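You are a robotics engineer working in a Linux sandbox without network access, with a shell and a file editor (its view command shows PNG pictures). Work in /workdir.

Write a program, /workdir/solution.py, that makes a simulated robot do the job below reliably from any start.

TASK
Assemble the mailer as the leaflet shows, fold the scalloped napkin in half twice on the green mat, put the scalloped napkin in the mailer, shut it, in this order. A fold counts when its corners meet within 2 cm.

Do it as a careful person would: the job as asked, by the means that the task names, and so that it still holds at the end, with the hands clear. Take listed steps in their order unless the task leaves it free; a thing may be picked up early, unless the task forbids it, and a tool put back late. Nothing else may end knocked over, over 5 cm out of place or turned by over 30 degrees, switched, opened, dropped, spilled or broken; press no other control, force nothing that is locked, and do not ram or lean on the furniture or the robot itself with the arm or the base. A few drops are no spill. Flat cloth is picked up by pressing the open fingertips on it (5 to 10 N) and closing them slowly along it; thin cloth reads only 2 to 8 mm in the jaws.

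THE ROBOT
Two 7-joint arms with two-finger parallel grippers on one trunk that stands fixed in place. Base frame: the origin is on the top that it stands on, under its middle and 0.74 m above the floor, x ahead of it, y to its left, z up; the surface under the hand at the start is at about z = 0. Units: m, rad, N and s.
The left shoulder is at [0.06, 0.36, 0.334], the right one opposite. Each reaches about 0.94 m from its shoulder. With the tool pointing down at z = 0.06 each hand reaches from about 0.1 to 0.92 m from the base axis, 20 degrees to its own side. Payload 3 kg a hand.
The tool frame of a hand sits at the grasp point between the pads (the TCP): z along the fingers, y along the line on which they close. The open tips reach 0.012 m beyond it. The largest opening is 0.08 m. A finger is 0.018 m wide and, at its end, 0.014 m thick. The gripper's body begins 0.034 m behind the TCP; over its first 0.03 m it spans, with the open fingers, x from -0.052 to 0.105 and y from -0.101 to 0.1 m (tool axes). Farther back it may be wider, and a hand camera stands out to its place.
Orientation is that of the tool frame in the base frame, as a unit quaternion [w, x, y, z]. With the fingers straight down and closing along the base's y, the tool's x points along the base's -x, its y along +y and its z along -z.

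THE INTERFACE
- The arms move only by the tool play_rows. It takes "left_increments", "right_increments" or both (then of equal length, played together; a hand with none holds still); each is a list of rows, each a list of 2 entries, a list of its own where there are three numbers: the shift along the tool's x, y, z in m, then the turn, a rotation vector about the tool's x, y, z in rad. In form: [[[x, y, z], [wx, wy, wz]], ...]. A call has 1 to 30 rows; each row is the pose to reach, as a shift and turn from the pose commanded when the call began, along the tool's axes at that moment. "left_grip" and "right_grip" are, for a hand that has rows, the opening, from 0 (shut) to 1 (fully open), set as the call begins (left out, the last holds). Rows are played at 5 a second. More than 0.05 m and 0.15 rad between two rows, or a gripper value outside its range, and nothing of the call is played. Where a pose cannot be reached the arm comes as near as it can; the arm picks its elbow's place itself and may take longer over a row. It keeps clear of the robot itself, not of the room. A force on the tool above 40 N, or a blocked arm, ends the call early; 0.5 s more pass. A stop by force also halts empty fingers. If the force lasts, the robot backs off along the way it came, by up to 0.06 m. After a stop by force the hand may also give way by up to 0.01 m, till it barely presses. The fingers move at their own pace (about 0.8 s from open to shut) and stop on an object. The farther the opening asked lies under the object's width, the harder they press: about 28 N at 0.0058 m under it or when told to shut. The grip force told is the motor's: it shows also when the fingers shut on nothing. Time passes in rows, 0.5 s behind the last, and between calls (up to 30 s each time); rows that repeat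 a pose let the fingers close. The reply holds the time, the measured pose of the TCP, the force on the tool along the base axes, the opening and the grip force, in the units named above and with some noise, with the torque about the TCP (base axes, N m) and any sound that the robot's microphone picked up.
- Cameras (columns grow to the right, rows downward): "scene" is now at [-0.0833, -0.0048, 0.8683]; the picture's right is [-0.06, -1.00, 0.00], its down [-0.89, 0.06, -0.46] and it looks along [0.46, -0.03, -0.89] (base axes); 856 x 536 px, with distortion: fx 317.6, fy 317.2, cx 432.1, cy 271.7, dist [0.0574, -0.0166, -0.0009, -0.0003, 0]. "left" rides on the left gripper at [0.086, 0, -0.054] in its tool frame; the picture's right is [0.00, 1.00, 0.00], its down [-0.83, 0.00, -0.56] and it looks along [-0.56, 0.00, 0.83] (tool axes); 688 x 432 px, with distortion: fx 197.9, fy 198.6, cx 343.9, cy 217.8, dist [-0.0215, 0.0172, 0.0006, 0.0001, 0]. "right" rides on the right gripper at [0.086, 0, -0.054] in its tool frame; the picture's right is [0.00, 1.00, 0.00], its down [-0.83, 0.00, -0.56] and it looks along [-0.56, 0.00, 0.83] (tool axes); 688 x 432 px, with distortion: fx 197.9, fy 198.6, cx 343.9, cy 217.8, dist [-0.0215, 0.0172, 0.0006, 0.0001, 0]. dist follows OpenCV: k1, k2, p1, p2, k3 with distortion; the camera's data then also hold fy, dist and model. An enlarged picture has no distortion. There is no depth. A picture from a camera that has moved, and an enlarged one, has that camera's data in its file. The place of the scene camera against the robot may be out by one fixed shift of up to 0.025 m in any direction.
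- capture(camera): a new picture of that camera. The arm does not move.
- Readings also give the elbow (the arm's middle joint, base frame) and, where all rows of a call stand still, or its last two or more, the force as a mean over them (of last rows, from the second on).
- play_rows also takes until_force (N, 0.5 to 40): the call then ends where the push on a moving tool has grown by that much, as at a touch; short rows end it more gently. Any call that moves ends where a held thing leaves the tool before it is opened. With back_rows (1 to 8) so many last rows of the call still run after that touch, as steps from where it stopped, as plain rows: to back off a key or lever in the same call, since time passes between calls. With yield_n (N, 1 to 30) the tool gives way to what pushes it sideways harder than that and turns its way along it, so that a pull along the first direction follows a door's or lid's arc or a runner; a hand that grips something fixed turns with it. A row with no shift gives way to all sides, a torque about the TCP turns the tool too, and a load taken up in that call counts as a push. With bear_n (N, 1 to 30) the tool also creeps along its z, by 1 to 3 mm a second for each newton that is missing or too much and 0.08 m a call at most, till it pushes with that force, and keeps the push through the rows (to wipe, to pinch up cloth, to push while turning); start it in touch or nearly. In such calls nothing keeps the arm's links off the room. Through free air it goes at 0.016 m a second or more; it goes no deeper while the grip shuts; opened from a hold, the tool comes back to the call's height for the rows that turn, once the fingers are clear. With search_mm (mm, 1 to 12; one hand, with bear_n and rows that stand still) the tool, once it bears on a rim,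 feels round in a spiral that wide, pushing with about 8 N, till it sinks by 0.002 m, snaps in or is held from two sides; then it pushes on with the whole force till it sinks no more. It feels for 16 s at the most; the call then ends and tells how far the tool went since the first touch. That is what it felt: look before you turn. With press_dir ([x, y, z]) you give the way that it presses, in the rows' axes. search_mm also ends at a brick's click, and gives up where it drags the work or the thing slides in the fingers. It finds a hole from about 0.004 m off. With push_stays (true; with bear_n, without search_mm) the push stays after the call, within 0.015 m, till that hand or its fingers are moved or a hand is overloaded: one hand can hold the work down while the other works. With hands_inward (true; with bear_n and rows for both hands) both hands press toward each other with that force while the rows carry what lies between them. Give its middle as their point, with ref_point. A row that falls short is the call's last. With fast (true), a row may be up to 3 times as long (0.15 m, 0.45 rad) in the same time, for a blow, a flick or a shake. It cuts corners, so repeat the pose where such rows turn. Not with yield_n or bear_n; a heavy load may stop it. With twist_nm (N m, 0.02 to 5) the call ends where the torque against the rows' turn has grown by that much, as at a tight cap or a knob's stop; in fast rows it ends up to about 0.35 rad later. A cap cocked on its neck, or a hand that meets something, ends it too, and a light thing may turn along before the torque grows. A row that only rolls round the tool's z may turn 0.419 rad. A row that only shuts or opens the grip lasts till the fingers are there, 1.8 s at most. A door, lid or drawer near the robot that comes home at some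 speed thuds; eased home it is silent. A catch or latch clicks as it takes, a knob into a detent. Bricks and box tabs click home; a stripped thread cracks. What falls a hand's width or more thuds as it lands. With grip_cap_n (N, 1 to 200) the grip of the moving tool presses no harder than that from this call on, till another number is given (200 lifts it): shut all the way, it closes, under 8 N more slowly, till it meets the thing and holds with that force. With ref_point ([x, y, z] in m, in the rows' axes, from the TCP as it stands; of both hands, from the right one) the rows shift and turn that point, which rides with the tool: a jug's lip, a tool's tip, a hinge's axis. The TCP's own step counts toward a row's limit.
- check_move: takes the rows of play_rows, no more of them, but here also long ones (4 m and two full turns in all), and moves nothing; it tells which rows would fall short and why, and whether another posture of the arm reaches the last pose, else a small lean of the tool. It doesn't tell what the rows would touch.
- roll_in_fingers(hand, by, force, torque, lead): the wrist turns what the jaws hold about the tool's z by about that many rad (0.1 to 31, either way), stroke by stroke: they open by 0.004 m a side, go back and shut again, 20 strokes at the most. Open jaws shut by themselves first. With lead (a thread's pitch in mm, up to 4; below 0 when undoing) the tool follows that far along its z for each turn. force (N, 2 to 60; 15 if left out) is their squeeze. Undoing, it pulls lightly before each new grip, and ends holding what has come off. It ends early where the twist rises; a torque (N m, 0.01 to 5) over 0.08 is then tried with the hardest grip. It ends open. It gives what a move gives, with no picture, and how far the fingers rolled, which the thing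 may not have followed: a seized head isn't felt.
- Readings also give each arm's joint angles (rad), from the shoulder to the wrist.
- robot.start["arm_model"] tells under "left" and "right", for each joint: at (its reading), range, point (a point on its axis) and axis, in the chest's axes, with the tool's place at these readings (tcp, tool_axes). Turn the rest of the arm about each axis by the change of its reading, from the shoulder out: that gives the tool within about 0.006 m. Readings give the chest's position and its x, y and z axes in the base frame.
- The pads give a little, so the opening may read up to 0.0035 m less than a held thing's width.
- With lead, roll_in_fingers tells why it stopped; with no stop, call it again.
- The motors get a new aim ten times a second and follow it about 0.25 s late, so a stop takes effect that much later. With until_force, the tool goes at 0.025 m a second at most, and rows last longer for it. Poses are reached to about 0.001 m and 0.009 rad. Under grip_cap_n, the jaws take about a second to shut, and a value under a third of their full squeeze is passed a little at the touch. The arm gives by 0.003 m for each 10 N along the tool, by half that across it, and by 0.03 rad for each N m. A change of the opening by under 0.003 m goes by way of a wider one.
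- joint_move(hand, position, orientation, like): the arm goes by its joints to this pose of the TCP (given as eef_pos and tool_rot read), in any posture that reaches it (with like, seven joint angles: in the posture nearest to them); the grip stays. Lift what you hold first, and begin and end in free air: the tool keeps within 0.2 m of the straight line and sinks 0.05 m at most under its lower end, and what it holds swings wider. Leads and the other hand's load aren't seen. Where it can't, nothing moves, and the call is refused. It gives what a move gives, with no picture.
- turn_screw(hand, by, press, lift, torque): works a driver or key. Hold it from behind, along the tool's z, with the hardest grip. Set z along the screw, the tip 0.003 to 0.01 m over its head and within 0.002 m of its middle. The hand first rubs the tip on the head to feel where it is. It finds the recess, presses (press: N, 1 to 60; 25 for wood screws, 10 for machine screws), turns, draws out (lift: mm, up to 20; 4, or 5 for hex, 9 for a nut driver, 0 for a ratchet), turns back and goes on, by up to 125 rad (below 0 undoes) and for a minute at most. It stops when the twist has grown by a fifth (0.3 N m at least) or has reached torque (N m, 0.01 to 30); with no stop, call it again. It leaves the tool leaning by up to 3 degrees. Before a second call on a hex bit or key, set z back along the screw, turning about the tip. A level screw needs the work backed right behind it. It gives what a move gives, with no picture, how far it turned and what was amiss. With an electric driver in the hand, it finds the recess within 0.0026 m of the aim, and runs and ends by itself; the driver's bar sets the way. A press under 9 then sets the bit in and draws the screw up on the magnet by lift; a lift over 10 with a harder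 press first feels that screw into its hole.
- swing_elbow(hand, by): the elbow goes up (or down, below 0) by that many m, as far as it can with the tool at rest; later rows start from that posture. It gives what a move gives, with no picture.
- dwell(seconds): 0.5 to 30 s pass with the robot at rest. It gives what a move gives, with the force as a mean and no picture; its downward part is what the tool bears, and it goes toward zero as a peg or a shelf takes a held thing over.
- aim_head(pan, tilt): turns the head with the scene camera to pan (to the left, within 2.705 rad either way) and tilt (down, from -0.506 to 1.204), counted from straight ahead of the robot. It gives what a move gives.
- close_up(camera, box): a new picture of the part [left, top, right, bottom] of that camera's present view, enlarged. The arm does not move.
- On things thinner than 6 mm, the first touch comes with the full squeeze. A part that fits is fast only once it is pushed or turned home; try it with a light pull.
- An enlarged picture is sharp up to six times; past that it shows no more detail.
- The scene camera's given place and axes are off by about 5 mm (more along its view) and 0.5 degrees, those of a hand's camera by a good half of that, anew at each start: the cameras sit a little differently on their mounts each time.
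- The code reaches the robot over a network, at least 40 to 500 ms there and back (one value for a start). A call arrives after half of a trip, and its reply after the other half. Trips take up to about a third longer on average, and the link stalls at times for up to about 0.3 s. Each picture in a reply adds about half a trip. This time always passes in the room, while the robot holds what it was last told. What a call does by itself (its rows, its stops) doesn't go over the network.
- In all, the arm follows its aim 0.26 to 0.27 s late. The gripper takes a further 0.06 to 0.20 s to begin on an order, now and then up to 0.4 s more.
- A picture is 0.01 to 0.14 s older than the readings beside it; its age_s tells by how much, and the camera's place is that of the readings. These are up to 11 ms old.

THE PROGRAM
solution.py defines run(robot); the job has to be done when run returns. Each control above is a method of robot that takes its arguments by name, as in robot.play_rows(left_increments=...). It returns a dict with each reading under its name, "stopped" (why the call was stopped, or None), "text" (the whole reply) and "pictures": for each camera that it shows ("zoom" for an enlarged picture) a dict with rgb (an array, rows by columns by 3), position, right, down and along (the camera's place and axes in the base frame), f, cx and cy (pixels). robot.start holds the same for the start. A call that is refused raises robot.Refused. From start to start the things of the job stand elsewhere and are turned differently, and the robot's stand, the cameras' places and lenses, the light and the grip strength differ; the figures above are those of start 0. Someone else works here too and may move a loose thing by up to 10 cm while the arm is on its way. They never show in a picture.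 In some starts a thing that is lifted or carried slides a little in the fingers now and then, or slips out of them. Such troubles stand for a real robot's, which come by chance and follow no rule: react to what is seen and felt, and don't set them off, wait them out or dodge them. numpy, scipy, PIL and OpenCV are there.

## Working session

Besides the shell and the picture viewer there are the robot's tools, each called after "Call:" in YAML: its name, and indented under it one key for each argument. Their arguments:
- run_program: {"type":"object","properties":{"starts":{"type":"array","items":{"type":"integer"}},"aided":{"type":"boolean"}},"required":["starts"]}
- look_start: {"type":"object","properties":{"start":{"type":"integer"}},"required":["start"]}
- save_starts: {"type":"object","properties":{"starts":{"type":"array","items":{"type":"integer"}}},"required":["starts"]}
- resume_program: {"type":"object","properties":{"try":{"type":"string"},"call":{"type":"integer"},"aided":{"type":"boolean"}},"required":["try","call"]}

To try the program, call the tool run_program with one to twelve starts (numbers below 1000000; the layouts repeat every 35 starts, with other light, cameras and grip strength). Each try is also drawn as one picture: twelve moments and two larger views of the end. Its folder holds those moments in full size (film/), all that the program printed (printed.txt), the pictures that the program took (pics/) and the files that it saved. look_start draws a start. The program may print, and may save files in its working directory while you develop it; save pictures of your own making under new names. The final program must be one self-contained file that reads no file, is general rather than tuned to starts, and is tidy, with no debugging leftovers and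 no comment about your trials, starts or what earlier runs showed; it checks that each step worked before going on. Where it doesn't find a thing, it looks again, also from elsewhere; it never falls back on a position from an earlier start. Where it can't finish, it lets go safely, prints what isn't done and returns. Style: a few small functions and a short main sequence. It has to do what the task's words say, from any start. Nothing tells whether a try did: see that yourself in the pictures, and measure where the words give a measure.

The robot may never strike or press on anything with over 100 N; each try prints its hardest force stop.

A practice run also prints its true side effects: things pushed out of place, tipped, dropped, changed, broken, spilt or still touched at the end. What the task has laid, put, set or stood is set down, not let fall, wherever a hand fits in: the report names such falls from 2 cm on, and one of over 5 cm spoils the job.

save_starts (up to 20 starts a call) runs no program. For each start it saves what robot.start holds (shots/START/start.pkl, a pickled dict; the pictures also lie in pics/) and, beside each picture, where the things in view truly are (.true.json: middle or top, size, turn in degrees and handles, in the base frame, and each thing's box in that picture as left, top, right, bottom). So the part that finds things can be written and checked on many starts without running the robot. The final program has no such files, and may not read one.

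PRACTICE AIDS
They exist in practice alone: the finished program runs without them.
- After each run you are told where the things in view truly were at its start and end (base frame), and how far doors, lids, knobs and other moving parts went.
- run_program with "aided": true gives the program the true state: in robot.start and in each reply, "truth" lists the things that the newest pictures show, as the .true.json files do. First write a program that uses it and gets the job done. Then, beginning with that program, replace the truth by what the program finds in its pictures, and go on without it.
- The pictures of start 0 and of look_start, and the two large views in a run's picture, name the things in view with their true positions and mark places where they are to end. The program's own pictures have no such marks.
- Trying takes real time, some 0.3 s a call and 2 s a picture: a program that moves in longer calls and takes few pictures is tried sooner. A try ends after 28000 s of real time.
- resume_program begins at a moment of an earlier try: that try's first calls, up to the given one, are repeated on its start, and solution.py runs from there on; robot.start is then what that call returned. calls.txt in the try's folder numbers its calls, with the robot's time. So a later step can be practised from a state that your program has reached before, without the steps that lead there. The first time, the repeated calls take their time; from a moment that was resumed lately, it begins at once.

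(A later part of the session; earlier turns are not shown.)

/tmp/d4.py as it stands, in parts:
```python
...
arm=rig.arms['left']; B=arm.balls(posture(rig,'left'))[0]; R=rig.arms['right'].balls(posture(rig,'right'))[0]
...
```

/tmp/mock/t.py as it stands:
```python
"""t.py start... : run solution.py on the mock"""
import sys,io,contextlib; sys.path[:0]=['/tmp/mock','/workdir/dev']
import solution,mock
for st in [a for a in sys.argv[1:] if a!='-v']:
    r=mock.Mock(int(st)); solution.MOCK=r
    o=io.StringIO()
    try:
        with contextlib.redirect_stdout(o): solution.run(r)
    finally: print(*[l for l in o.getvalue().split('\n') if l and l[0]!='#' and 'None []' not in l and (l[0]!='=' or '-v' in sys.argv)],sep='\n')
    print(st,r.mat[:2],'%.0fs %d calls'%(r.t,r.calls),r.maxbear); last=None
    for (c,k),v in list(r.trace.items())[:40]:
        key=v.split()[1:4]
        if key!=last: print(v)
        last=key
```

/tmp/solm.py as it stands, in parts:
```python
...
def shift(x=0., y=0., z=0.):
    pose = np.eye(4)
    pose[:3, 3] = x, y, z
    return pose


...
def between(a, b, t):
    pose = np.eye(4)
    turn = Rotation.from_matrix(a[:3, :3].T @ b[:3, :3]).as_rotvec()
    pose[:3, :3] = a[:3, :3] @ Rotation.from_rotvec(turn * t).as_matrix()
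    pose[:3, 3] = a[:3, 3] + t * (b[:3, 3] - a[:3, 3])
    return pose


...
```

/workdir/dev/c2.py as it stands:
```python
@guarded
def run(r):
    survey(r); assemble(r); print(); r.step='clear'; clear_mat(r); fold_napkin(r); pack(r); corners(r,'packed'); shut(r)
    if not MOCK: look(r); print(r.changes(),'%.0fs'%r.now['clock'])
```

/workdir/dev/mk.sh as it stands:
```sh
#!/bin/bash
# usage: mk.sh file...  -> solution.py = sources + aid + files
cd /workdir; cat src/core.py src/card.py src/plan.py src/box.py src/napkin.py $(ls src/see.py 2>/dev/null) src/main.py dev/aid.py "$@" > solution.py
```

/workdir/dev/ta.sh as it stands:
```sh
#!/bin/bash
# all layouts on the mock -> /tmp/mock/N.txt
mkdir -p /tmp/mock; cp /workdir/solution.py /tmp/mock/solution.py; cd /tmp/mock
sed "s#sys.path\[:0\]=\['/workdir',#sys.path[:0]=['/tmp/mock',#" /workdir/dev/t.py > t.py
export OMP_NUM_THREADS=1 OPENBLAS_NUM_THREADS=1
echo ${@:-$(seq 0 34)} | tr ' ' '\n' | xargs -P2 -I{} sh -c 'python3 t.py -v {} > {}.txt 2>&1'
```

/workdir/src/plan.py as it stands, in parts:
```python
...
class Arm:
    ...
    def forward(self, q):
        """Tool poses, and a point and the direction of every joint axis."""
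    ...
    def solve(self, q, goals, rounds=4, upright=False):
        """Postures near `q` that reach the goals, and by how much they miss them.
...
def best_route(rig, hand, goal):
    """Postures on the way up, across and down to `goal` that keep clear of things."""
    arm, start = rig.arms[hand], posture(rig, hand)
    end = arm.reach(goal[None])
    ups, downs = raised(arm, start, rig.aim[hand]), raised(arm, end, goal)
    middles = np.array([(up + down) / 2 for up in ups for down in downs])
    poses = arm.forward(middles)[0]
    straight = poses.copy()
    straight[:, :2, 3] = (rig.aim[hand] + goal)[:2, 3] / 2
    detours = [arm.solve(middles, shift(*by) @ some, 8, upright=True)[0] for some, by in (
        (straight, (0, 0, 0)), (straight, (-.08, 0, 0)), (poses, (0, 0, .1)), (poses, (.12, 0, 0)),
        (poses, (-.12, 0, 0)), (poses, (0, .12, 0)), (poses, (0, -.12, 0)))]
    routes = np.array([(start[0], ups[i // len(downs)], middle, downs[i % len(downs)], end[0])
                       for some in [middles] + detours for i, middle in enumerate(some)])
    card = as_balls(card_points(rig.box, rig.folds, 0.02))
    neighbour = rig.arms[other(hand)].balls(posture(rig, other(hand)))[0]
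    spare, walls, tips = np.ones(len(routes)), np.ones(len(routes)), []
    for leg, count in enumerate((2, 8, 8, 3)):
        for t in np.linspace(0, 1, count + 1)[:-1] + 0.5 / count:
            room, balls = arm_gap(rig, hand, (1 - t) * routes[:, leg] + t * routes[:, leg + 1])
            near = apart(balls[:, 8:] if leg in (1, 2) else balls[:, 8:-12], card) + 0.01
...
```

```bash
cd /workdir && python3 - <<'E'
def sub(f,a,b,n=1):
    s=open(f).read(); assert s.count(a)==1,(f,a,s.count(a)); open(f,'w').write(s.replace(a,b))
sub('src/plan.py',"""    straight = poses.copy()
    straight[:, :2, 3] = (rig.aim[hand] + goal)[:2, 3] / 2
    detours = [arm.solve(middles, shift(*by) @ some, 8, upright=True)[0] for some, by in (
        (straight, (0, 0, 0)), (straight, (-.08, 0, 0)), (poses, (0, 0, .1)), (poses, (.12, 0, 0)),
        (poses, (-.12, 0, 0)), (poses, (0, .12, 0)), (poses, (0, -.12, 0)))]
""","""    detours = [arm.solve(middles, shift(*by) @ poses, 6, upright=True)[0]
               for by in ((0, 0, .1), (.12, 0, 0), (-.12, 0, 0), (0, .12, 0), (0, -.12, 0))]
    ends = [(a, b) for a in arm.forward(np.array(ups))[0] for b in arm.forward(np.array(downs))[0]]
    detours += [arm.solve(middles, np.array([between(*pair, t) for pair in ends]), 14, upright=True)[0]
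                for t in (0.3, 0.5, 0.7)]
""")
E
dev/mk.sh dev/c2.py && python3 /tmp/d4.py | sed -n '15,24p'
```

```text
[[ 1.79  1.35 -1.21  1.13  0.93  1.33  1.86]
 [ 1.36  0.26 -0.39  2.19 -0.16  0.69  1.69]
 [-0.15 -0.7   0.    2.77  0.    1.08 -0.68]] [[ 0.4  -0.3   0.12]
 [ 0.39 -0.09  0.18]
 [ 0.38  0.41  0.31]] 0.015572813517722914
  room [0.018 0.017 0.017 0.016 0.015 0.015] wall [0.213 0.213 0.213 0.213 0.213 0.213] nb [0.035 0.035 0.035 0.036 0.036 0.034]
  room [0.015 0.03  0.049 0.051 0.071 0.135] wall [0.213 0.14  0.078 0.051 0.071 0.135] nb [0.034 0.019 0.054 0.099 0.126 0.144]
  room [0.135 0.093 0.104 0.132 0.144 0.098] wall [0.135 0.093 0.104 0.132 0.165 0.208] nb [0.144 0.236 0.343 0.422 0.49  0.48 ]
[[ 1.79  1.35 -1.21  1.13  0.93  1.33  1.86]
 [ 0.77 -0.52  0.    2.62  0.    1.04  0.24]] [[ 0.4  -0.3   0.12]
```

```bash
cd /workdir
dev/mk.sh dev/c2.py && (nice -n 19 dev/ta.sh 0 1 2 3 4 5 8 10 12 14 15 16 18 19 21 22 23 24 25 27 28 29 30 31 32 33 > /dev/null 2>&1 &) ; sleep 1
```

```text
(no output)
```

Call:
run_program:
  starts: [70,71,72,74,76,78,84,90,92,96,99,103]
  aided: true

```text
start 70: the program ran to its end; ended at 1007 s after 612 calls; force stops 0; side effects: none; picture: runs/070_start70/film.png
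truly, at the start (base frame, m): mailer middle [0.413, -0.335, 0.002], turned 133.0 degrees; scalloped napkin middle [0.366, 0.079, 0.003], its own corners [[0.237, 0.201, 0.004], [0.243, -0.044, 0.004], [0.49, -0.039, 0.004], [0.484, 0.205, 0.004]], 100% lying open; green mat top [0.37, 0.08, 0.003], turned -90.0 degrees; mailer inside top [0.41, -0.338, 0.003], turned 133.0 degrees; mailer leaflet middle [0.647, 0.063, 0.133], turned -90.0 degrees; mailer left wall top middle [0.515, -0.445, 0.002], turned to 0.0 degrees (shut 90.0, open 0.0); mailer left outer wall middle [0.497, -0.425, 0.002], turned to 0.0 degrees (shut 90.0, open 0.0); mailer left inner wall middle [0.534, -0.464, 0.002], turned to 0.0 degrees (shut 90.0, open 0.0); mailer left back ear middle [0.425, -0.507, 0.002], turned to 0.0 degrees (shut 90.0, open 0.0); mailer left front ear middle [0.584, -0.358, 0.002], turned to -0.0 degrees (shut 90.0, open 0.0); mailer back wall middle [0.332, -0.41, 0.002], turned to -0.0 degrees (shut 90.0, open 0.0); mailer left lid wing middle [0.32, -0.565, 0.002], turned to 0.0 degrees (shut 90.0, open 0.0); mailer front wall middle [0.494, -0.26, 0.002], turned to 0.0 degrees (shut 90.0, open 0.0); round seal middle [0.437, 0.375, 0.05], turned -90.0 degrees; mailer lid middle [0.253, -0.485, 0.002], turned to 0.0 degrees (shut 90.0, open 0.0); seal block middle [0.465, 0.375, 0.025], turned -90.0 degrees
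truly, at the end (base frame, m): mailer middle [0.403, -0.301, 0.002], turned -80.0 degrees; green mat top [0.37, 0.08, 0.003], turned -90.0 degrees; mailer inside top [0.407, -0.3, 0.003], turned -80.0 degrees; round seal middle [0.437, 0.375, 0.05], turned -90.0 degrees; mailer right wall top middle [0.419, -0.394, 0.05], turned to 79.9 degrees (shut 90.0, open 0.0); mailer right lid wing middle [0.415, -0.387, 0.03], turned to 88.6 degrees (shut 90.0, open 0.0); mailer right outer wall middle [0.42, -0.398, 0.026], turned to 89.5 degrees (shut 90.0, open 0.0); mailer right inner wall middle [0.418, -0.391, 0.027], turned to 99.1 degrees (shut 90.0, open 0.0); mailer right front ear middle [0.37, -0.403, 0.028], turned to 89.8 degrees (shut 90.0, open 0.0); seal block middle [0.465, 0.375, 0.025], turned -90.0 degrees; mailer lid middle [0.405, -0.3, 0.048], turned to 92.6 degrees (shut 90.0, open 0.0); teal hemmed napkin middle [0.294, 0.386, 0.002], its own corners [[0.229, 0.443, 0.001], [0.228, 0.438, 0.002], [0.233, 0.439, 0.003], [0.234, 0.441, 0.003]], 27% lying open; mailer tuck flap middle [0.321, -0.315, 0.026], turned to 86.3 degrees (shut 90.0, open 0.0); mailer front wall middle [0.315, -0.316, 0.025], turned to 84.9 degrees (shut 90.0, open 0.0); mailer back wall middle [0.489, -0.286, 0.026], turned to 88.6 degrees (shut 90.0, open 0.0); purple hemmed napkin middle [0.454, 0.531, 0.002], its own corners [[0.391, 0.591, 0.001], [0.39, 0.585, 0.002], [0.395, 0.586, 0.003], [0.396, 0.588, 0.003]], 27% lying open
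truly, parts that move: mailer left wall top turns from 90 (shut) to 0 (open) degrees: 0 at the start, 0 to 98.6 on the way, 80.5 at the end; mailer left outer wall turns from 90 (shut) to 0 (open) degrees: 0 at the start, 0 to 94.4 on the way, 89.5 at the end; mailer left inner wall turns from 90 (shut) to 0 (open) degrees: 0 at the start, 0 to 109.7 on the way, 98.5 at the end; mailer left back ear turns from 90 (shut) to 0 (open) degrees: 0 at the start, 0 to 158 on the way, 89.7 at the end; mailer left front ear turns from 90 (shut) to 0 (open) degrees: -0 at the start, -0 to 156.8 on the way, 89.9 at the end; mailer back wall turns from 90 (shut) to 0 (open) degrees: -0 at the start, -0 to 131.1 on the way, 88.6 at the end; mailer left lid wing turns from 90 (shut) to 0 (open) degrees: 0 at the start, 0 to 104.3 on the way, 88.6 at the end; mailer front wall turns from 90 (shut) to 0 (open) degrees: 0 at the start, -0.1 to 92 on the way, 84.9 at the end
mat err [3. 1.] leaflet [-14.   3.] skew [-4.725 16.66   2.468] 27s
raise_front_[50] raise_back_w[98] crease_back_[148] fold_ears[190] RESCUE21 fold_ears[233] close_side[264] close_side[315] fold_wing[353] fold_wing[382] fold_tuck[405] 

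#445 size[251,250] spread[4,3] yaw2 true[[-243,248],[-247,3],[0,-2],[4,243]] span349 rw1.7 lw1.7 
#487 size[125,254] spread[4,4] yaw2 true[[4,244],[-2,0],[3,1],[-2,246]] span246 rw3.1 
#514 size[135,138] spread[5,14] yaw-1 true[[-3,5],[-14,3],[-11,4],[-10,-2]] span11 
#516 size[136,134] spread[6,8] yaw1 true[[-2,6],[-13,4],[-10,5],[-11,-1]] span11 rw3.0 #546 packed [[131,-498,10],[120,-498,4],[120,-500,5],[119,-504,9]] span 13
shut_lid[570]  1006s
stops #60 walk_edge_up:17

start 71: the program ran to its end; ended at 980 s after 592 calls; force stops 2, the hardest at 40 N; side effects: none; picture: runs/070_start71/film.png
truly, at the start (base frame, m): mailer middle [0.314, -0.428, 0.002], turned 114.0 degrees; scalloped napkin middle [0.366, 0.029, 0.003], its own corners [[0.238, 0.151, 0.004], [0.244, -0.094, 0.004], [0.49, -0.089, 0.004], [0.484, 0.155, 0.004]], 100% lying open; green mat top [0.37, 0.03, 0.003], turned -90.0 degrees; mailer inside top [0.31, -0.429, 0.003], turned 114.0 degrees; mailer leaflet middle [0.628, 0.073, 0.133], turned -91.0 degrees; mailer left front ear middle [0.468, -0.507, 0.002], turned to -0.0 degrees (shut 90.0, open 0.0); mailer left outer wall middle [0.363, -0.54, 0.002], turned to 0.0 degrees (shut 90.0, open 0.0); mailer left wall top middle [0.374, -0.565, 0.002], turned to 0.0 degrees (shut 90.0, open 0.0); mailer left inner wall middle [0.385, -0.59, 0.002], turned to 0.0 degrees (shut 90.0, open 0.0); mailer front wall middle [0.415, -0.384, 0.002], turned to 0.0 degrees (shut 90.0, open 0.0); mailer right front ear middle [0.361, -0.261, 0.002], turned to -0.0 degrees (shut 90.0, open 0.0); mailer left back ear middle [0.267, -0.594, 0.002], turned to 0.0 degrees (shut 90.0, open 0.0); mailer back wall middle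 [0.213, -0.472, 0.002], turned to -0.0 degrees (shut 90.0, open 0.0); mailer right outer wall middle [0.265, -0.316, 0.002], turned to 0.0 degrees (shut 90.0, open 0.0); mailer right wall top middle [0.254, -0.29, 0.002], turned to 0.0 degrees (shut 90.0, open 0.0); mailer right inner wall middle [0.243, -0.266, 0.002], turned to 0.0 degrees (shut 90.0, open 0.0)
truly, at the end (base frame, m): mailer middle [0.401, -0.318, 0.002], turned -81.0 degrees; green mat top [0.37, 0.03, 0.003], turned -90.0 degrees; mailer inside top [0.405, -0.317, 0.003], turned -81.0 degrees; round seal middle [0.437, 0.325, 0.05], turned -90.0 degrees; mailer right wall top middle [0.416, -0.412, 0.05], turned to 79.7 degrees (shut 90.0, open 0.0); seal block middle [0.465, 0.325, 0.025], turned -90.0 degrees; mailer right lid wing middle [0.413, -0.404, 0.03], turned to 88.6 degrees (shut 90.0, open 0.0); mailer right outer wall middle [0.417, -0.415, 0.026], turned to 89.5 degrees (shut 90.0, open 0.0); mailer right front ear middle [0.367, -0.42, 0.028], turned to 89.8 degrees (shut 90.0, open 0.0); mailer right inner wall middle [0.416, -0.408, 0.027], turned to 99.3 degrees (shut 90.0, open 0.0); teal hemmed napkin middle [0.294, 0.336, 0.002], its own corners [[0.229, 0.393, 0.001], [0.228, 0.388, 0.002], [0.233, 0.389, 0.003], [0.234, 0.391, 0.003]], 27% lying open; mailer lid middle [0.403, -0.317, 0.048], turned to 92.3 degrees (shut 90.0, open 0.0); mailer tuck flap middle [0.319, -0.331, 0.025], turned to 86.6 degrees (shut 90.0, open 0.0); mailer front wall middle [0.314, -0.332, 0.025], turned to 84.9 degrees (shut 90.0, open 0.0); purple hemmed napkin middle [0.454, 0.481, 0.002], its own corners [[0.391, 0.541, 0.001], [0.39, 0.535, 0.002], [0.395, 0.536, 0.003], [0.396,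 0.538, 0.003]], 27% lying open; mailer back wall middle [0.487, -0.304, 0.026], turned to 89.0 degrees (shut 90.0, open 0.0)
truly, parts that move: mailer left front ear turns from 90 (shut) to 0 (open) degrees: -0 at the start, -0 to 159.3 on the way, 89.8 at the end; mailer left outer wall turns from 90 (shut) to 0 (open) degrees: 0 at the start, -0.5 to 94.3 on the way, 89.5 at the end; mailer left wall top turns from 90 (shut) to 0 (open) degrees: 0 at the start, -0.2 to 98.7 on the way, 80.2 at the end; mailer left inner wall turns from 90 (shut) to 0 (open) degrees: 0 at the start, 0 to 109.4 on the way, 98.9 at the end; mailer front wall turns from 90 (shut) to 0 (open) degrees: 0 at the start, -0.1 to 102.7 on the way, 84.9 at the end; mailer right front ear turns from 90 (shut) to 0 (open) degrees: -0 at the start, -0 to 154.2 on the way, 89.8 at the end; mailer left back ear turns from 90 (shut) to 0 (open) degrees: 0 at the start, -4.7 to 162.2 on the way, 89.7 at the end; mailer back wall turns from 90 (shut) to 0 (open) degrees: -0 at the start, -0 to 137.7 on the way, 89 at the end
mat err [ 3. -1.] leaflet [5. 1.] skew [ 9.592 18.982  7.775] 28s
raise_front_[53] raise_back_w[99] crease_back_[132] fold_ears[166] fold_ears[204] close_side[231] close_side[282] fold_wing[320] fold_wing[363] fold_tuck[387] 

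#427 size[247,245] spread[1,0] yaw1 true[[-243,245],[-243,0],[3,-1],[3,243]] span348 rw1.8 lw1.2 
#465 size[121,250] spread[1,2] yaw1 true[[2,245],[4,0],[4,0],[0,245]] span245 rw2.6 
#493 size[127,128] spread[2,6] yaw-4 true[[-8,8],[-5,15],[-5,11],[-8,8]] span8 
#495 size[127,127] spread[3,5] yaw-4 true[[-8,8],[-5,15],[-5,11],[-8,8]] span8 rw3.3 #524 packed [[110,-504,8],[118,-496,4],[118,-498,5],[113,-502,8]] span 12
shut_lid[548]  980s
stops #214 fold_ear:19 #217 fold_ear:20

start 72: the program ran to its end; ended at 1064 s after 602 calls; force stops 2, the hardest at 40 N; side effects: none; picture: runs/070_start72/film.png
truly, at the start (base frame, m): mailer middle [0.329, -0.228, 0.002], turned 70.0 degrees; scalloped napkin middle [0.366, 0.179, 0.003], its own corners [[0.237, 0.301, 0.004], [0.243, 0.056, 0.004], [0.49, 0.061, 0.004], [0.484, 0.305, 0.004]], 100% lying open; green mat top [0.37, 0.18, 0.003], turned -90.0 degrees; mailer inside top [0.325, -0.227, 0.003], turned 70.0 degrees; mailer leaflet middle [0.628, 0.223, 0.133], turned -88.0 degrees; mailer front wall middle [0.433, -0.266, 0.002], turned to 0.0 degrees (shut 90.0, open 0.0); mailer left front ear middle [0.385, -0.391, 0.002], turned to -0.0 degrees (shut 90.0, open 0.0); mailer right front ear middle [0.478, -0.14, 0.002], turned to -0.0 degrees (shut 90.0, open 0.0); mailer left outer wall middle [0.287, -0.343, 0.002], turned to 0.0 degrees (shut 90.0, open 0.0); mailer right outer wall middle [0.371, -0.113, 0.002], turned to 0.0 degrees (shut 90.0, open 0.0); mailer left wall top middle [0.277, -0.369, 0.002], turned to 0.0 degrees (shut 90.0, open 0.0); mailer right wall top middle [0.381, -0.087, 0.002], turned to 0.0 degrees (shut 90.0, open 0.0); mailer left inner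 wall middle [0.268, -0.394, 0.002], turned to 0.0 degrees (shut 90.0, open 0.0); mailer right inner wall middle [0.39, -0.062, 0.002], turned to 0.0 degrees (shut 90.0, open 0.0); mailer back wall middle [0.225, -0.19, 0.002], turned to -0.0 degrees (shut 90.0, open 0.0); mailer left back ear middle [0.18, -0.316, 0.002], turned to 0.0 degrees (shut 90.0, open 0.0)
truly, at the end (base frame, m): mailer middle [0.372, -0.168, 0.002], turned -81.0 degrees; green mat top [0.37, 0.18, 0.003], turned -90.0 degrees; mailer inside top [0.376, -0.167, 0.003], turned -81.0 degrees; round seal middle [0.437, 0.475, 0.05], turned -90.0 degrees; mailer right wall top middle [0.388, -0.262, 0.05], turned to 79.7 degrees (shut 90.0, open 0.0); seal block middle [0.465, 0.475, 0.025], turned -90.0 degrees; mailer right outer wall middle [0.389, -0.265, 0.026], turned to 89.5 degrees (shut 90.0, open 0.0); mailer right lid wing middle [0.383, -0.255, 0.03], turned to 88.6 degrees (shut 90.0, open 0.0); mailer right inner wall middle [0.388, -0.258, 0.027], turned to 99.3 degrees (shut 90.0, open 0.0); mailer right front ear middle [0.339, -0.27, 0.028], turned to 89.9 degrees (shut 90.0, open 0.0); teal hemmed napkin middle [0.294, 0.486, 0.002], its own corners [[0.229, 0.543, 0.001], [0.228, 0.538, 0.002], [0.233, 0.539, 0.003], [0.234, 0.541, 0.003]], 27% lying open; mailer lid middle [0.373, -0.168, 0.048], turned to 90.2 degrees (shut 90.0, open 0.0); mailer back wall middle [0.457, -0.154, 0.026], turned to 91.0 degrees (shut 90.0, open 0.0); purple hemmed napkin middle [0.454, 0.631, 0.002], its own corners [[0.391, 0.691, 0.001], [0.39, 0.685, 0.002], [0.395, 0.686, 0.003], [0.395, 0.688, 0.003]], 27% lying open; mailer tuck flap middle [0.29, -0.182, 0.025], turned to 89.0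 degrees (shut 90.0, open 0.0); mailer front wall middle [0.285, -0.183, 0.025], turned to 84.9 degrees (shut 90.0, open 0.0)
truly, parts that move: mailer front wall turns from 90 (shut) to 0 (open) degrees: 0 at the start, 0 to 101.2 on the way, 84.9 at the end; mailer left front ear turns from 90 (shut) to 0 (open) degrees: -0 at the start, -0.1 to 156.4 on the way, 89.9 at the end; mailer right front ear turns from 90 (shut) to 0 (open) degrees: -0 at the start, -0 to 156.2 on the way, 89.9 at the end; mailer left outer wall turns from 90 (shut) to 0 (open) degrees: 0 at the start, 0 to 93.9 on the way, 89.5 at the end; mailer right outer wall turns from 90 (shut) to 0 (open) degrees: 0 at the start, -0.9 to 91.5 on the way, 89.5 at the end; mailer left wall top turns from 90 (shut) to 0 (open) degrees: 0 at the start, 0 to 98.6 on the way, 80.1 at the end; mailer right wall top turns from 90 (shut) to 0 (open) degrees: 0 at the start, -0.2 to 97.3 on the way, 79.7 at the end; mailer left inner wall turns from 90 (shut) to 0 (open) degrees: 0 at the start, 0 to 109.3 on the way, 98.9 at the end
mat err [1. 1.] leaflet [3. 1.] skew [12.36  -7.667  6.3  ] 30s
raise_front_[75] raise_back_w[113] crease_back_[159] fold_ears[201] RESCUE22 fold_ears[243] close_side[275] close_side[326] fold_wing[357] fold_wing[386] fold_tuck[409] 

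#439 size[248,246] spread[2,2] yaw2 true[[-246,245],[-248,0],[-1,-2],[1,242]] span349 rw1.6 lw1.9 
#479 size[116,253] spread[2,5] yaw-0 true[[1,249],[3,4],[-1,-2],[0,243]] span250 rw3.0 
#507 size[127,129] spread[4,-2] yaw-2 true[[-9,0],[-4,4],[-9,-3],[-5,1]] span9 
#509 size[127,130] spread[3,-2] yaw-2 true[[-8,-1],[-4,3],[-9,-4],[-5,0]] span9 rw3.8 #537 packed [[196,-478,8],[198,-450,4],[189,-480,4],[198,-479,6]] span 31
shut_lid[560]  1063s
stops #40 carry_blank:17 #260 fold_ear:19

start 74: the program ran to its end; ended at 559 s after 342 calls; force stops 4, the hardest at 49 N; side effects: none; picture: runs/070_start74/film.png
truly, at the start (base frame, m): mailer middle [0.274, -0.28, 0.002], turned -156.0 degrees; scalloped napkin middle [0.316, 0.129, 0.003], its own corners [[0.187, 0.251, 0.004], [0.193, 0.006, 0.004], [0.44, 0.011, 0.004], [0.434, 0.255, 0.004]], 100% lying open; green mat top [0.32, 0.13, 0.003], turned -90.0 degrees; mailer inside top [0.275, -0.283, 0.003], turned -156.0 degrees; mailer leaflet middle [0.594, 0.118, 0.133], turned -89.0 degrees; mailer left lid wing middle [0.46, -0.443, 0.002], turned to 0.0 degrees (shut 90.0, open 0.0); mailer left back ear middle [0.44, -0.325, 0.002], turned to 0.0 degrees (shut 90.0, open 0.0); mailer lid middle [0.362, -0.48, 0.002], turned to 0.0 degrees (shut 90.0, open 0.0); mailer tuck flap middle [0.405, -0.577, 0.002], turned to 0.0 degrees (shut 90.0, open 0.0); mailer back wall middle [0.318, -0.381, 0.002], turned to -0.0 degrees (shut 90.0, open 0.0); mailer left wall top middle [0.411, -0.219, 0.002], turned to 0.0 degrees (shut 90.0, open 0.0); mailer left inner wall middle [0.435, -0.208, 0.002], turned to 0.0 degrees (shut 90.0, open 0.0); mailer left outer wall middle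 [0.386, -0.23, 0.002], turned to 0.0 degrees (shut 90.0, open 0.0); mailer right lid wing middle [0.269, -0.528, 0.002], turned to 0.0 degrees (shut 90.0, open 0.0); mailer left front ear middle [0.352, -0.125, 0.002], turned to -0.0 degrees (shut 90.0, open 0.0); round seal middle [0.387, 0.425, 0.05], turned -90.0 degrees
truly, at the end (base frame, m): mailer middle [0.432, -0.378, 0.002], turned -80.0 degrees; scalloped napkin middle [0.316, 0.129, 0.003], its own corners [[0.187, 0.251, 0.004], [0.193, 0.006, 0.004], [0.44, 0.011, 0.004], [0.434, 0.255, 0.004]], 100% lying open; green mat top [0.32, 0.13, 0.003], turned -90.0 degrees; mailer inside top [0.436, -0.377, 0.003], turned -80.0 degrees; mailer left inner wall middle [0.411, -0.267, 0.062], turned to 29.7 degrees (shut 90.0, open 0.0); mailer left front ear middle [0.346, -0.296, 0.043], turned to 88.3 degrees (shut 90.0, open 0.0); mailer right front ear middle [0.382, -0.489, 0.043], turned to 81.9 degrees (shut 90.0, open 0.0); mailer left wall top middle [0.408, -0.251, 0.042], turned to 52.3 degrees (shut 90.0, open 0.0); mailer left outer wall middle [0.411, -0.265, 0.02], turned to 49.5 degrees (shut 90.0, open 0.0); mailer front wall middle [0.333, -0.396, 0.02], turned to 52.7 degrees (shut 90.0, open 0.0); mailer left back ear middle [0.468, -0.275, 0.033], turned to 90.4 degrees (shut 90.0, open 0.0); mailer left lid wing middle [0.529, -0.253, 0.136], turned to 0.1 degrees (shut 90.0, open 0.0); mailer right outer wall middle [0.454, -0.498, 0.002], turned to 0.7 degrees (shut 90.0, open 0.0); mailer right back ear middle [0.502, -0.461, 0.033], turned to 90.6 degrees (shut 90.0, open 0.0); mailer right wall top middle [0.459, -0.525, 0.002], turned to 0.9 degrees (shut 90.0, open 0.0); mailer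 lid middle [0.547, -0.356, 0.131], turned to 0.8 degrees (shut 90.0, open 0.0)
truly, parts that move: mailer left lid wing turns from 90 (shut) to 0 (open) degrees: 0 at the start, 0 to 0.2 on the way, 0.1 at the end; mailer left back ear turns from 90 (shut) to 0 (open) degrees: 0 at the start, -1 to 158.1 on the way, 90.4 at the end; mailer lid turns from 90 (shut) to 0 (open) degrees: 0 at the start, -0.9 to 15.2 on the way, 0.8 at the end; mailer tuck flap turns from 90 (shut) to 0 (open) degrees: 0 at the start, 0 to 1.3 on the way, 1 at the end; mailer back wall turns from 90 (shut) to 0 (open) degrees: -0 at the start, -0 to 137.8 on the way, 84.3 at the end; mailer left wall top turns from 90 (shut) to 0 (open) degrees: 0 at the start, 0 to 97.8 on the way, 52.3 at the end; mailer left inner wall turns from 90 (shut) to 0 (open) degrees: 0 at the start, 0 to 101.4 on the way, 29.7 at the end; mailer left outer wall turns from 90 (shut) to 0 (open) degrees: 0 at the start, 0 to 94.4 on the way, 49.5 at the end
mat err [1. 1.] leaflet [-13.   4.] skew [-8.591 16.321 -0.628] 28s
raise_front_[50] raise_back_w[87] crease_back_[130] fold_ears[184] fold_ears[219] close the side walls: a move was stopped: stopped in row 5 (left hand): the force on the tool passed its limit at 40 N (the readings are from after the stop); the commanded pose is now the measured one
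close the side walls: a move was stopped: stopped in row 3 (left hand): the force on the tool passed its limit at 49 N (the readings are from after the stop); the commanded pose is now the measured one
close_side[250,280,310] 
FAILED close the side walls
stops #298 close_side:29 #299 close_side:29 #335 close_side:29 #337 close_side:29

start 76: the program ran to its end; ended at 196 s after 116 calls; force stops 1, the hardest at 40 N; side effects: none; picture: runs/070_start76/film.png
truly, at the start (base frame, m): mailer middle [0.263, -0.292, 0.002], turned 84.0 degrees; scalloped napkin middle [0.316, 0.079, 0.003], its own corners [[0.187, 0.201, 0.004], [0.193, -0.044, 0.004], [0.44, -0.039, 0.004], [0.434, 0.205, 0.004]], 100% lying open; green mat top [0.32, 0.08, 0.003], turned -90.0 degrees; mailer inside top [0.259, -0.292, 0.003], turned 84.0 degrees; mailer leaflet middle [0.599, 0.01, 0.133], turned -90.0 degrees; mailer left front ear middle [0.358, -0.437, 0.002], turned to -0.0 degrees (shut 90.0, open 0.0); mailer front wall middle [0.373, -0.304, 0.002], turned to 0.0 degrees (shut 90.0, open 0.0); mailer left inner wall middle [0.245, -0.468, 0.002], turned to 0.0 degrees (shut 90.0, open 0.0); mailer left wall top middle [0.248, -0.441, 0.002], turned to 0.0 degrees (shut 90.0, open 0.0); mailer left outer wall middle [0.25, -0.414, 0.002], turned to 0.0 degrees (shut 90.0, open 0.0); mailer right front ear middle [0.386, -0.171, 0.002], turned to -0.0 degrees (shut 90.0, open 0.0)
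truly, at the end (base frame, m): mailer middle [0.368, -0.381, 0.002], turned 163.0 degrees; scalloped napkin middle [0.316, 0.079, 0.003], its own corners [[0.187, 0.201, 0.004], [0.193, -0.044, 0.004], [0.44, -0.039, 0.004], [0.434, 0.205, 0.004]], 100% lying open; green mat top [0.32, 0.08, 0.003], turned -90.0 degrees; mailer inside top [0.367, -0.384, 0.003], turned 163.0 degrees; mailer front wall middle [0.4, -0.276, 0.008], turned to 16.1 degrees (shut 90.0, open 0.0); mailer back wall middle [0.337, -0.487, 0.002], turned to -0.0 degrees (shut 90.0, open 0.0); mailer left outer wall middle [0.486, -0.416, 0.002], turned to 0.3 degrees (shut 90.0, open 0.0); mailer right outer wall middle [0.251, -0.345, 0.002], turned to 0.3 degrees (shut 90.0, open 0.0); mailer right front ear middle [0.271, -0.238, 0.008], turned to 0.4 degrees (shut 90.0, open 0.0); mailer left front ear middle [0.528, -0.315, 0.008], turned to 0.6 degrees (shut 90.0, open 0.0); mailer left back ear middle [0.465, -0.524, 0.002], turned to 0.0 degrees (shut 90.0, open 0.0); mailer right back ear middle [0.209, -0.447, 0.002], turned to 0.0 degrees (shut 90.0, open 0.0); mailer left wall top middle [0.512, -0.424, 0.002], turned to -0.0 degrees (shut 90.0, open 0.0); mailer right wall top middle [0.225, -0.338, 0.002], turned to -0.0 degrees (shut 90.0, open 0.0); mailer lid middle [0.305, -0.591, 0.002], turned to 0.0 degrees (shut 90.0, open 0.0); mailer left inner wall middle [0.538, -0.431, 0.002], turned to -0.0 degrees (shut 90.0, open 0.0)
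truly, parts that move: mailer left front ear turns from 90 (shut) to 0 (open) degrees: -0 at the start, -0 to 1.2 on the way, 0.6 at the end; mailer front wall turns from 90 (shut) to 0 (open) degrees: 0 at the start, 0 to 17.2 on the way, 16.1 at the end; mailer left inner wall turns from 90 (shut) to 0 (open) degrees: 0 at the start, 0 to 0 on the way, -0 at the end; mailer left wall top turns from 90 (shut) to 0 (open) degrees: 0 at the start, 0 to 0 on the way, -0 at the end; mailer left outer wall turns from 90 (shut) to 0 (open) degrees: 0 at the start, 0 to 0.4 on the way, 0.3 at the end; mailer right front ear turns from 90 (shut) to 0 (open) degrees: -0 at the start, -0 to 0.7 on the way, 0.4 at the end; mailer right outer wall turns from 90 (shut) to 0 (open) degrees: 0 at the start, 0 to 0.4 on the way, 0.3 at the end; mailer right wall top turns from 90 (shut) to 0 (open) degrees: 0 at the start, 0 to 0 on the way, -0 at the end
mat err [1. 1.] leaflet [-18.   4.] skew [ -0.93  -13.231  13.679] 31s
raise the front wall: a move was stopped: stopped in row 3 (right hand): the force on the tool passed its limit at 40 N (the readings are from after the stop); the commanded pose is now the measured one
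raise the front wall: a move was stopped: stopped in row 3 (left hand): the arm was blocked (forearm on the other arm); the commanded pose is now the measured one
raise_front_[51,75,97] 
FAILED raise the front wall
stops #61 walk_edge_up:17 #62 walk_edge_up:17 #64 back_off:4 #107 walk_edge_up:17 #109 walk_edge_up:17 #111 back_off:4

start 78: the program ran to its end; ended at 1015 s after 579 calls; force stops 2, the hardest at 47 N; side effects: none; picture: runs/070_start78/film.png
truly, at the start (base frame, m): mailer middle [0.394, -0.209, 0.002], turned 87.0 degrees; scalloped napkin middle [0.366, 0.229, 0.003], its own corners [[0.237, 0.351, 0.004], [0.243, 0.106, 0.004], [0.49, 0.111, 0.004], [0.484, 0.355, 0.004]], 100% lying open; green mat top [0.37, 0.23, 0.003], turned -90.0 degrees; mailer inside top [0.39, -0.209, 0.003], turned 87.0 degrees; mailer leaflet middle [0.631, 0.242, 0.133], turned -88.0 degrees; mailer front wall middle [0.505, -0.215, 0.002], turned to 0.0 degrees (shut 90.0, open 0.0); mailer left front ear middle [0.497, -0.349, 0.002], turned to -0.0 degrees (shut 90.0, open 0.0); mailer left outer wall middle [0.388, -0.331, 0.002], turned to 0.0 degrees (shut 90.0, open 0.0); mailer right front ear middle [0.511, -0.081, 0.002], turned to -0.0 degrees (shut 90.0, open 0.0); mailer left wall top middle [0.387, -0.359, 0.002], turned to 0.0 degrees (shut 90.0, open 0.0); mailer left inner wall middle [0.385, -0.386, 0.002], turned to 0.0 degrees (shut 90.0, open 0.0); mailer right outer wall middle [0.401, -0.087, 0.002], turned to 0.0 degrees (shut 90.0, open 0.0); mailer right wall top middle [0.402, -0.059, 0.002], turned to 0.0 degrees (shut 90.0, open 0.0); mailer back wall middle [0.284, -0.203, 0.002], turned to -0.0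 degrees (shut 90.0, open 0.0); mailer right inner wall middle [0.404, -0.033, 0.002], turned to 0.0 degrees (shut 90.0, open 0.0); mailer left back ear middle [0.278, -0.337, 0.002], turned to 0.0 degrees (shut 90.0, open 0.0)
truly, at the end (base frame, m): mailer middle [0.372, -0.12, 0.002], turned -80.0 degrees; green mat top [0.37, 0.23, 0.003], turned -90.0 degrees; mailer inside top [0.376, -0.119, 0.003], turned -80.0 degrees; round seal middle [0.437, 0.525, 0.05], turned -90.0 degrees; mailer right wall top middle [0.389, -0.214, 0.05], turned to 80.1 degrees (shut 90.0, open 0.0); seal block middle [0.465, 0.525, 0.025], turned -90.0 degrees; mailer right lid wing middle [0.385, -0.207, 0.031], turned to 88.6 degrees (shut 90.0, open 0.0); mailer right outer wall middle [0.389, -0.217, 0.026], turned to 89.5 degrees (shut 90.0, open 0.0); mailer right inner wall middle [0.388, -0.21, 0.027], turned to 98.9 degrees (shut 90.0, open 0.0); mailer right front ear middle [0.34, -0.222, 0.028], turned to 89.8 degrees (shut 90.0, open 0.0); teal hemmed napkin middle [0.294, 0.536, 0.002], its own corners [[0.229, 0.593, 0.001], [0.228, 0.588, 0.002], [0.233, 0.589, 0.003], [0.234, 0.591, 0.003]], 27% lying open; mailer lid middle [0.374, -0.12, 0.048], turned to 91.6 degrees (shut 90.0, open 0.0); mailer back wall middle [0.458, -0.105, 0.026], turned to 89.3 degrees (shut 90.0, open 0.0); purple hemmed napkin middle [0.454, 0.681, 0.002], its own corners [[0.391, 0.741, 0.001], [0.39, 0.735, 0.002], [0.395, 0.736, 0.003], [0.395, 0.738, 0.003]], 27% lying open; mailer tuck flap middle [0.29, -0.135, 0.026], turned to 87.2 degrees (shut 90.0, open 0.0); mailer front wall middle [0.285, -0.136, 0.025], turned to 84.9 degrees (shut 90.0, open 0.0)
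truly, parts that move: mailer front wall turns from 90 (shut) to 0 (open) degrees: 0 at the start, -0.1 to 102.2 on the way, 84.9 at the end; mailer left front ear turns from 90 (shut) to 0 (open) degrees: -0 at the start, -0 to 157 on the way, 89.7 at the end; mailer left outer wall turns from 90 (shut) to 0 (open) degrees: 0 at the start, 0 to 94.5 on the way, 89.5 at the end; mailer right front ear turns from 90 (shut) to 0 (open) degrees: -0 at the start, -0 to 157.7 on the way, 89.8 at the end; mailer left wall top turns from 90 (shut) to 0 (open) degrees: 0 at the start, 0 to 98.3 on the way, 80 at the end; mailer left inner wall turns from 90 (shut) to 0 (open) degrees: 0 at the start, 0 to 110.4 on the way, 99 at the end; mailer right outer wall turns from 90 (shut) to 0 (open) degrees: 0 at the start, -0.1 to 91.4 on the way, 89.5 at the end; mailer right wall top turns from 90 (shut) to 0 (open) degrees: 0 at the start, -0.2 to 97.1 on the way, 80.1 at the end
mat err [1. 1.] leaflet [0. 2.] skew [26.07  -1.392  1.433] 29s
raise_front_[51] raise_back_w[89] crease_back_[136] fold_ears[178] RESCUE20 fold_ears[221] close_side[254] close_side[301] fold_wing[343] fold_wing[373] fold_tuck[390] 

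#416 size[250,248] spread[3,2] yaw2 true[[-243,245],[-247,0],[0,-5],[3,240]] span349 rw1.9 lw1.8 
#454 size[122,251] spread[2,2] yaw4 true[[4,238],[-7,-6],[0,-5],[0,240]] span246 lw3.2 
#483 size[138,146] spread[18,14] yaw-6 true[[6,20],[-3,2],[3,-1],[1,10]] span22 
#488 size[138,145] spread[18,13] yaw-6 true[[5,22],[-4,4],[1,1],[0,12]] span22 rw3.5 #518 packed [[214,-499,10],[196,-515,4],[197,-516,5],[203,-505,9]] span 25
RESCUE40 RESCUE41 shut_lid[537]  1014s
stops #239 fold_ear:19 #265 close_side:27

start 84: the program ran to its end; ended at 595 s after 365 calls; force stops 1, the hardest at 40 N; side effects: post box front is still touched; picture: runs/070_start84/film.png
truly, at the start (base frame, m): mailer middle [0.297, -0.25, 0.002], turned -110.0 degrees; scalloped napkin middle [0.366, 0.179, 0.003], its own corners [[0.238, 0.3, 0.004], [0.243, 0.056, 0.004], [0.49, 0.06, 0.004], [0.484, 0.305, 0.004]], 100% lying open; green mat top [0.37, 0.18, 0.003], turned -90.0 degrees; mailer inside top [0.3, -0.251, 0.003], turned -110.0 degrees; mailer leaflet middle [0.642, 0.253, 0.133], turned -90.0 degrees; mailer back wall middle [0.4, -0.288, 0.002], turned to -0.0 degrees (shut 90.0, open 0.0); mailer lid middle [0.502, -0.326, 0.002], turned to 0.0 degrees (shut 90.0, open 0.0); mailer left lid wing middle [0.544, -0.23, 0.002], turned to 0.0 degrees (shut 90.0, open 0.0); mailer left back ear middle [0.446, -0.162, 0.002], turned to 0.0 degrees (shut 90.0, open 0.0); mailer right lid wing middle [0.471, -0.426, 0.002], turned to 0.0 degrees (shut 90.0, open 0.0); mailer right back ear middle [0.353, -0.414, 0.002], turned to 0.0 degrees (shut 90.0, open 0.0); round seal middle [0.437, 0.475, 0.05], turned -90.0 degrees; mailer left outer wall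 middle [0.339, -0.135, 0.002], turned to 0.0 degrees (shut 90.0, open 0.0); mailer tuck flap middle [0.601, -0.363, 0.002], turned to 0.0 degrees (shut 90.0, open 0.0); seal block middle [0.465, 0.475, 0.025], turned -90.0 degrees; mailer left wall top middle [0.349, -0.11, 0.002], turned to 0.0 degrees (shut 90.0, open 0.0)
truly, at the end (base frame, m): mailer middle [0.43, -0.2, 0.002], turned -91.0 degrees; scalloped napkin middle [0.366, 0.179, 0.003], its own corners [[0.238, 0.3, 0.004], [0.243, 0.056, 0.004], [0.49, 0.06, 0.004], [0.484, 0.305, 0.004]], 100% lying open; green mat top [0.37, 0.18, 0.003], turned -90.0 degrees; mailer inside top [0.434, -0.2, 0.004], turned -91.0 degrees; mailer right front ear middle [0.378, -0.3, 0.029], turned to 80.5 degrees (shut 90.0, open 0.0); mailer left wall top middle [0.432, -0.104, 0.05], turned to 78.3 degrees (shut 90.0, open 0.0); mailer left front ear middle [0.382, -0.104, 0.028], turned to 89.7 degrees (shut 90.0, open 0.0); mailer front wall middle [0.342, -0.198, 0.026], turned to 84.9 degrees (shut 90.0, open 0.0); mailer left inner wall middle [0.432, -0.108, 0.028], turned to 100.7 degrees (shut 90.0, open 0.0); mailer left outer wall middle [0.432, -0.101, 0.026], turned to 89.5 degrees (shut 90.0, open 0.0); mailer right outer wall middle [0.428, -0.322, 0.004], turned to 0.6 degrees (shut 90.0, open 0.0); mailer left back ear middle [0.481, -0.105, 0.028], turned to 89.6 degrees (shut 90.0, open 0.0); mailer right wall top middle [0.428, -0.35, 0.004], turned to 0.4 degrees (shut 90.0, open 0.0); mailer right back ear middle [0.479, -0.295, 0.029], turned to 91.2 degrees (shut 90.0, open 0.0); mailer right inner wall middle [0.428, -0.377, 0.005], turned to 0.3 degrees (shut 90.0, open 0.0); mailer left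 lid wing middle [0.528, -0.096, 0.14], turned to 0.1 degrees (shut 90.0, open 0.0)
truly, parts that move: mailer back wall turns from 90 (shut) to 0 (open) degrees: -0 at the start, -0 to 137.6 on the way, 85 at the end; mailer lid turns from 90 (shut) to 0 (open) degrees: 0 at the start, -0.8 to 15.7 on the way, 1.6 at the end; mailer left lid wing turns from 90 (shut) to 0 (open) degrees: 0 at the start, 0 to 0.1 on the way, 0.1 at the end; mailer left back ear turns from 90 (shut) to 0 (open) degrees: 0 at the start, -1.1 to 160.6 on the way, 89.6 at the end; mailer right lid wing turns from 90 (shut) to 0 (open) degrees: 0 at the start, 0 to 0.5 on the way, 0.4 at the end; mailer right back ear turns from 90 (shut) to 0 (open) degrees: 0 at the start, -4.7 to 160.2 on the way, 91.2 at the end; mailer left outer wall turns from 90 (shut) to 0 (open) degrees: 0 at the start, 0 to 94.1 on the way, 89.5 at the end; mailer tuck flap turns from 90 (shut) to 0 (open) degrees: 0 at the start, 0 to 1.2 on the way, 1 at the end
mat err [1. 1.] leaflet [-11.   5.] skew [ 4.476 -7.216 17.611] 28s
raise_front_[51] raise_back_w[90] crease_back_[116] RESCUE16 fold_ears[151] fold_ears[186] RESCUE22 RESCUE23 RESCUE24 close_side[217,263,314] 
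FAILED close the side walls
stops #39 carry_blank:17

start 90: the program ran to its end; ended at 1236 s after 776 calls; force stops 20, the hardest at 47 N; side effects: none; picture: runs/070_start90/film.png
truly, at the start (base frame, m): mailer middle [0.293, -0.359, 0.002], turned -87.0 degrees; scalloped napkin middle [0.316, 0.029, 0.003], its own corners [[0.188, 0.151, 0.004], [0.194, -0.094, 0.004], [0.44, -0.089, 0.004], [0.434, 0.155, 0.004]], 100% lying open; green mat top [0.32, 0.03, 0.003], turned -90.0 degrees; mailer inside top [0.297, -0.358, 0.003], turned -87.0 degrees; mailer leaflet middle [0.595, 0.052, 0.133], turned -90.0 degrees; mailer right back ear middle [0.409, -0.487, 0.002], turned to 0.0 degrees (shut 90.0, open 0.0); mailer right lid wing middle [0.523, -0.451, 0.002], turned to 0.0 degrees (shut 90.0, open 0.0); mailer right wall top middle [0.301, -0.508, 0.002], turned to 0.0 degrees (shut 90.0, open 0.0); mailer right outer wall middle [0.299, -0.481, 0.002], turned to 0.0 degrees (shut 90.0, open 0.0); mailer right inner wall middle [0.302, -0.535, 0.002], turned to 0.0 degrees (shut 90.0, open 0.0); mailer back wall middle [0.403, -0.353, 0.002], turned to -0.0 degrees (shut 90.0, open 0.0); mailer left back ear middle [0.395, -0.219, 0.002], turned to 0.0 degrees (shut 90.0, open 0.0); mailer left lid wing middle [0.512, -0.242, 0.002], turned to 0.0 degrees (shut 90.0, open 0.0); mailer lid middle [0.512, -0.347, 0.002], turned to 0.0 degrees (shut 90.0, open 0.0); mailer left inner wall middle [0.284, -0.182, 0.002], turned to 0.0 degrees (shut 90.0, open 0.0); mailer left wall top middle [0.285, -0.209, 0.002], turned to 0.0 degrees (shut 90.0, open 0.0)
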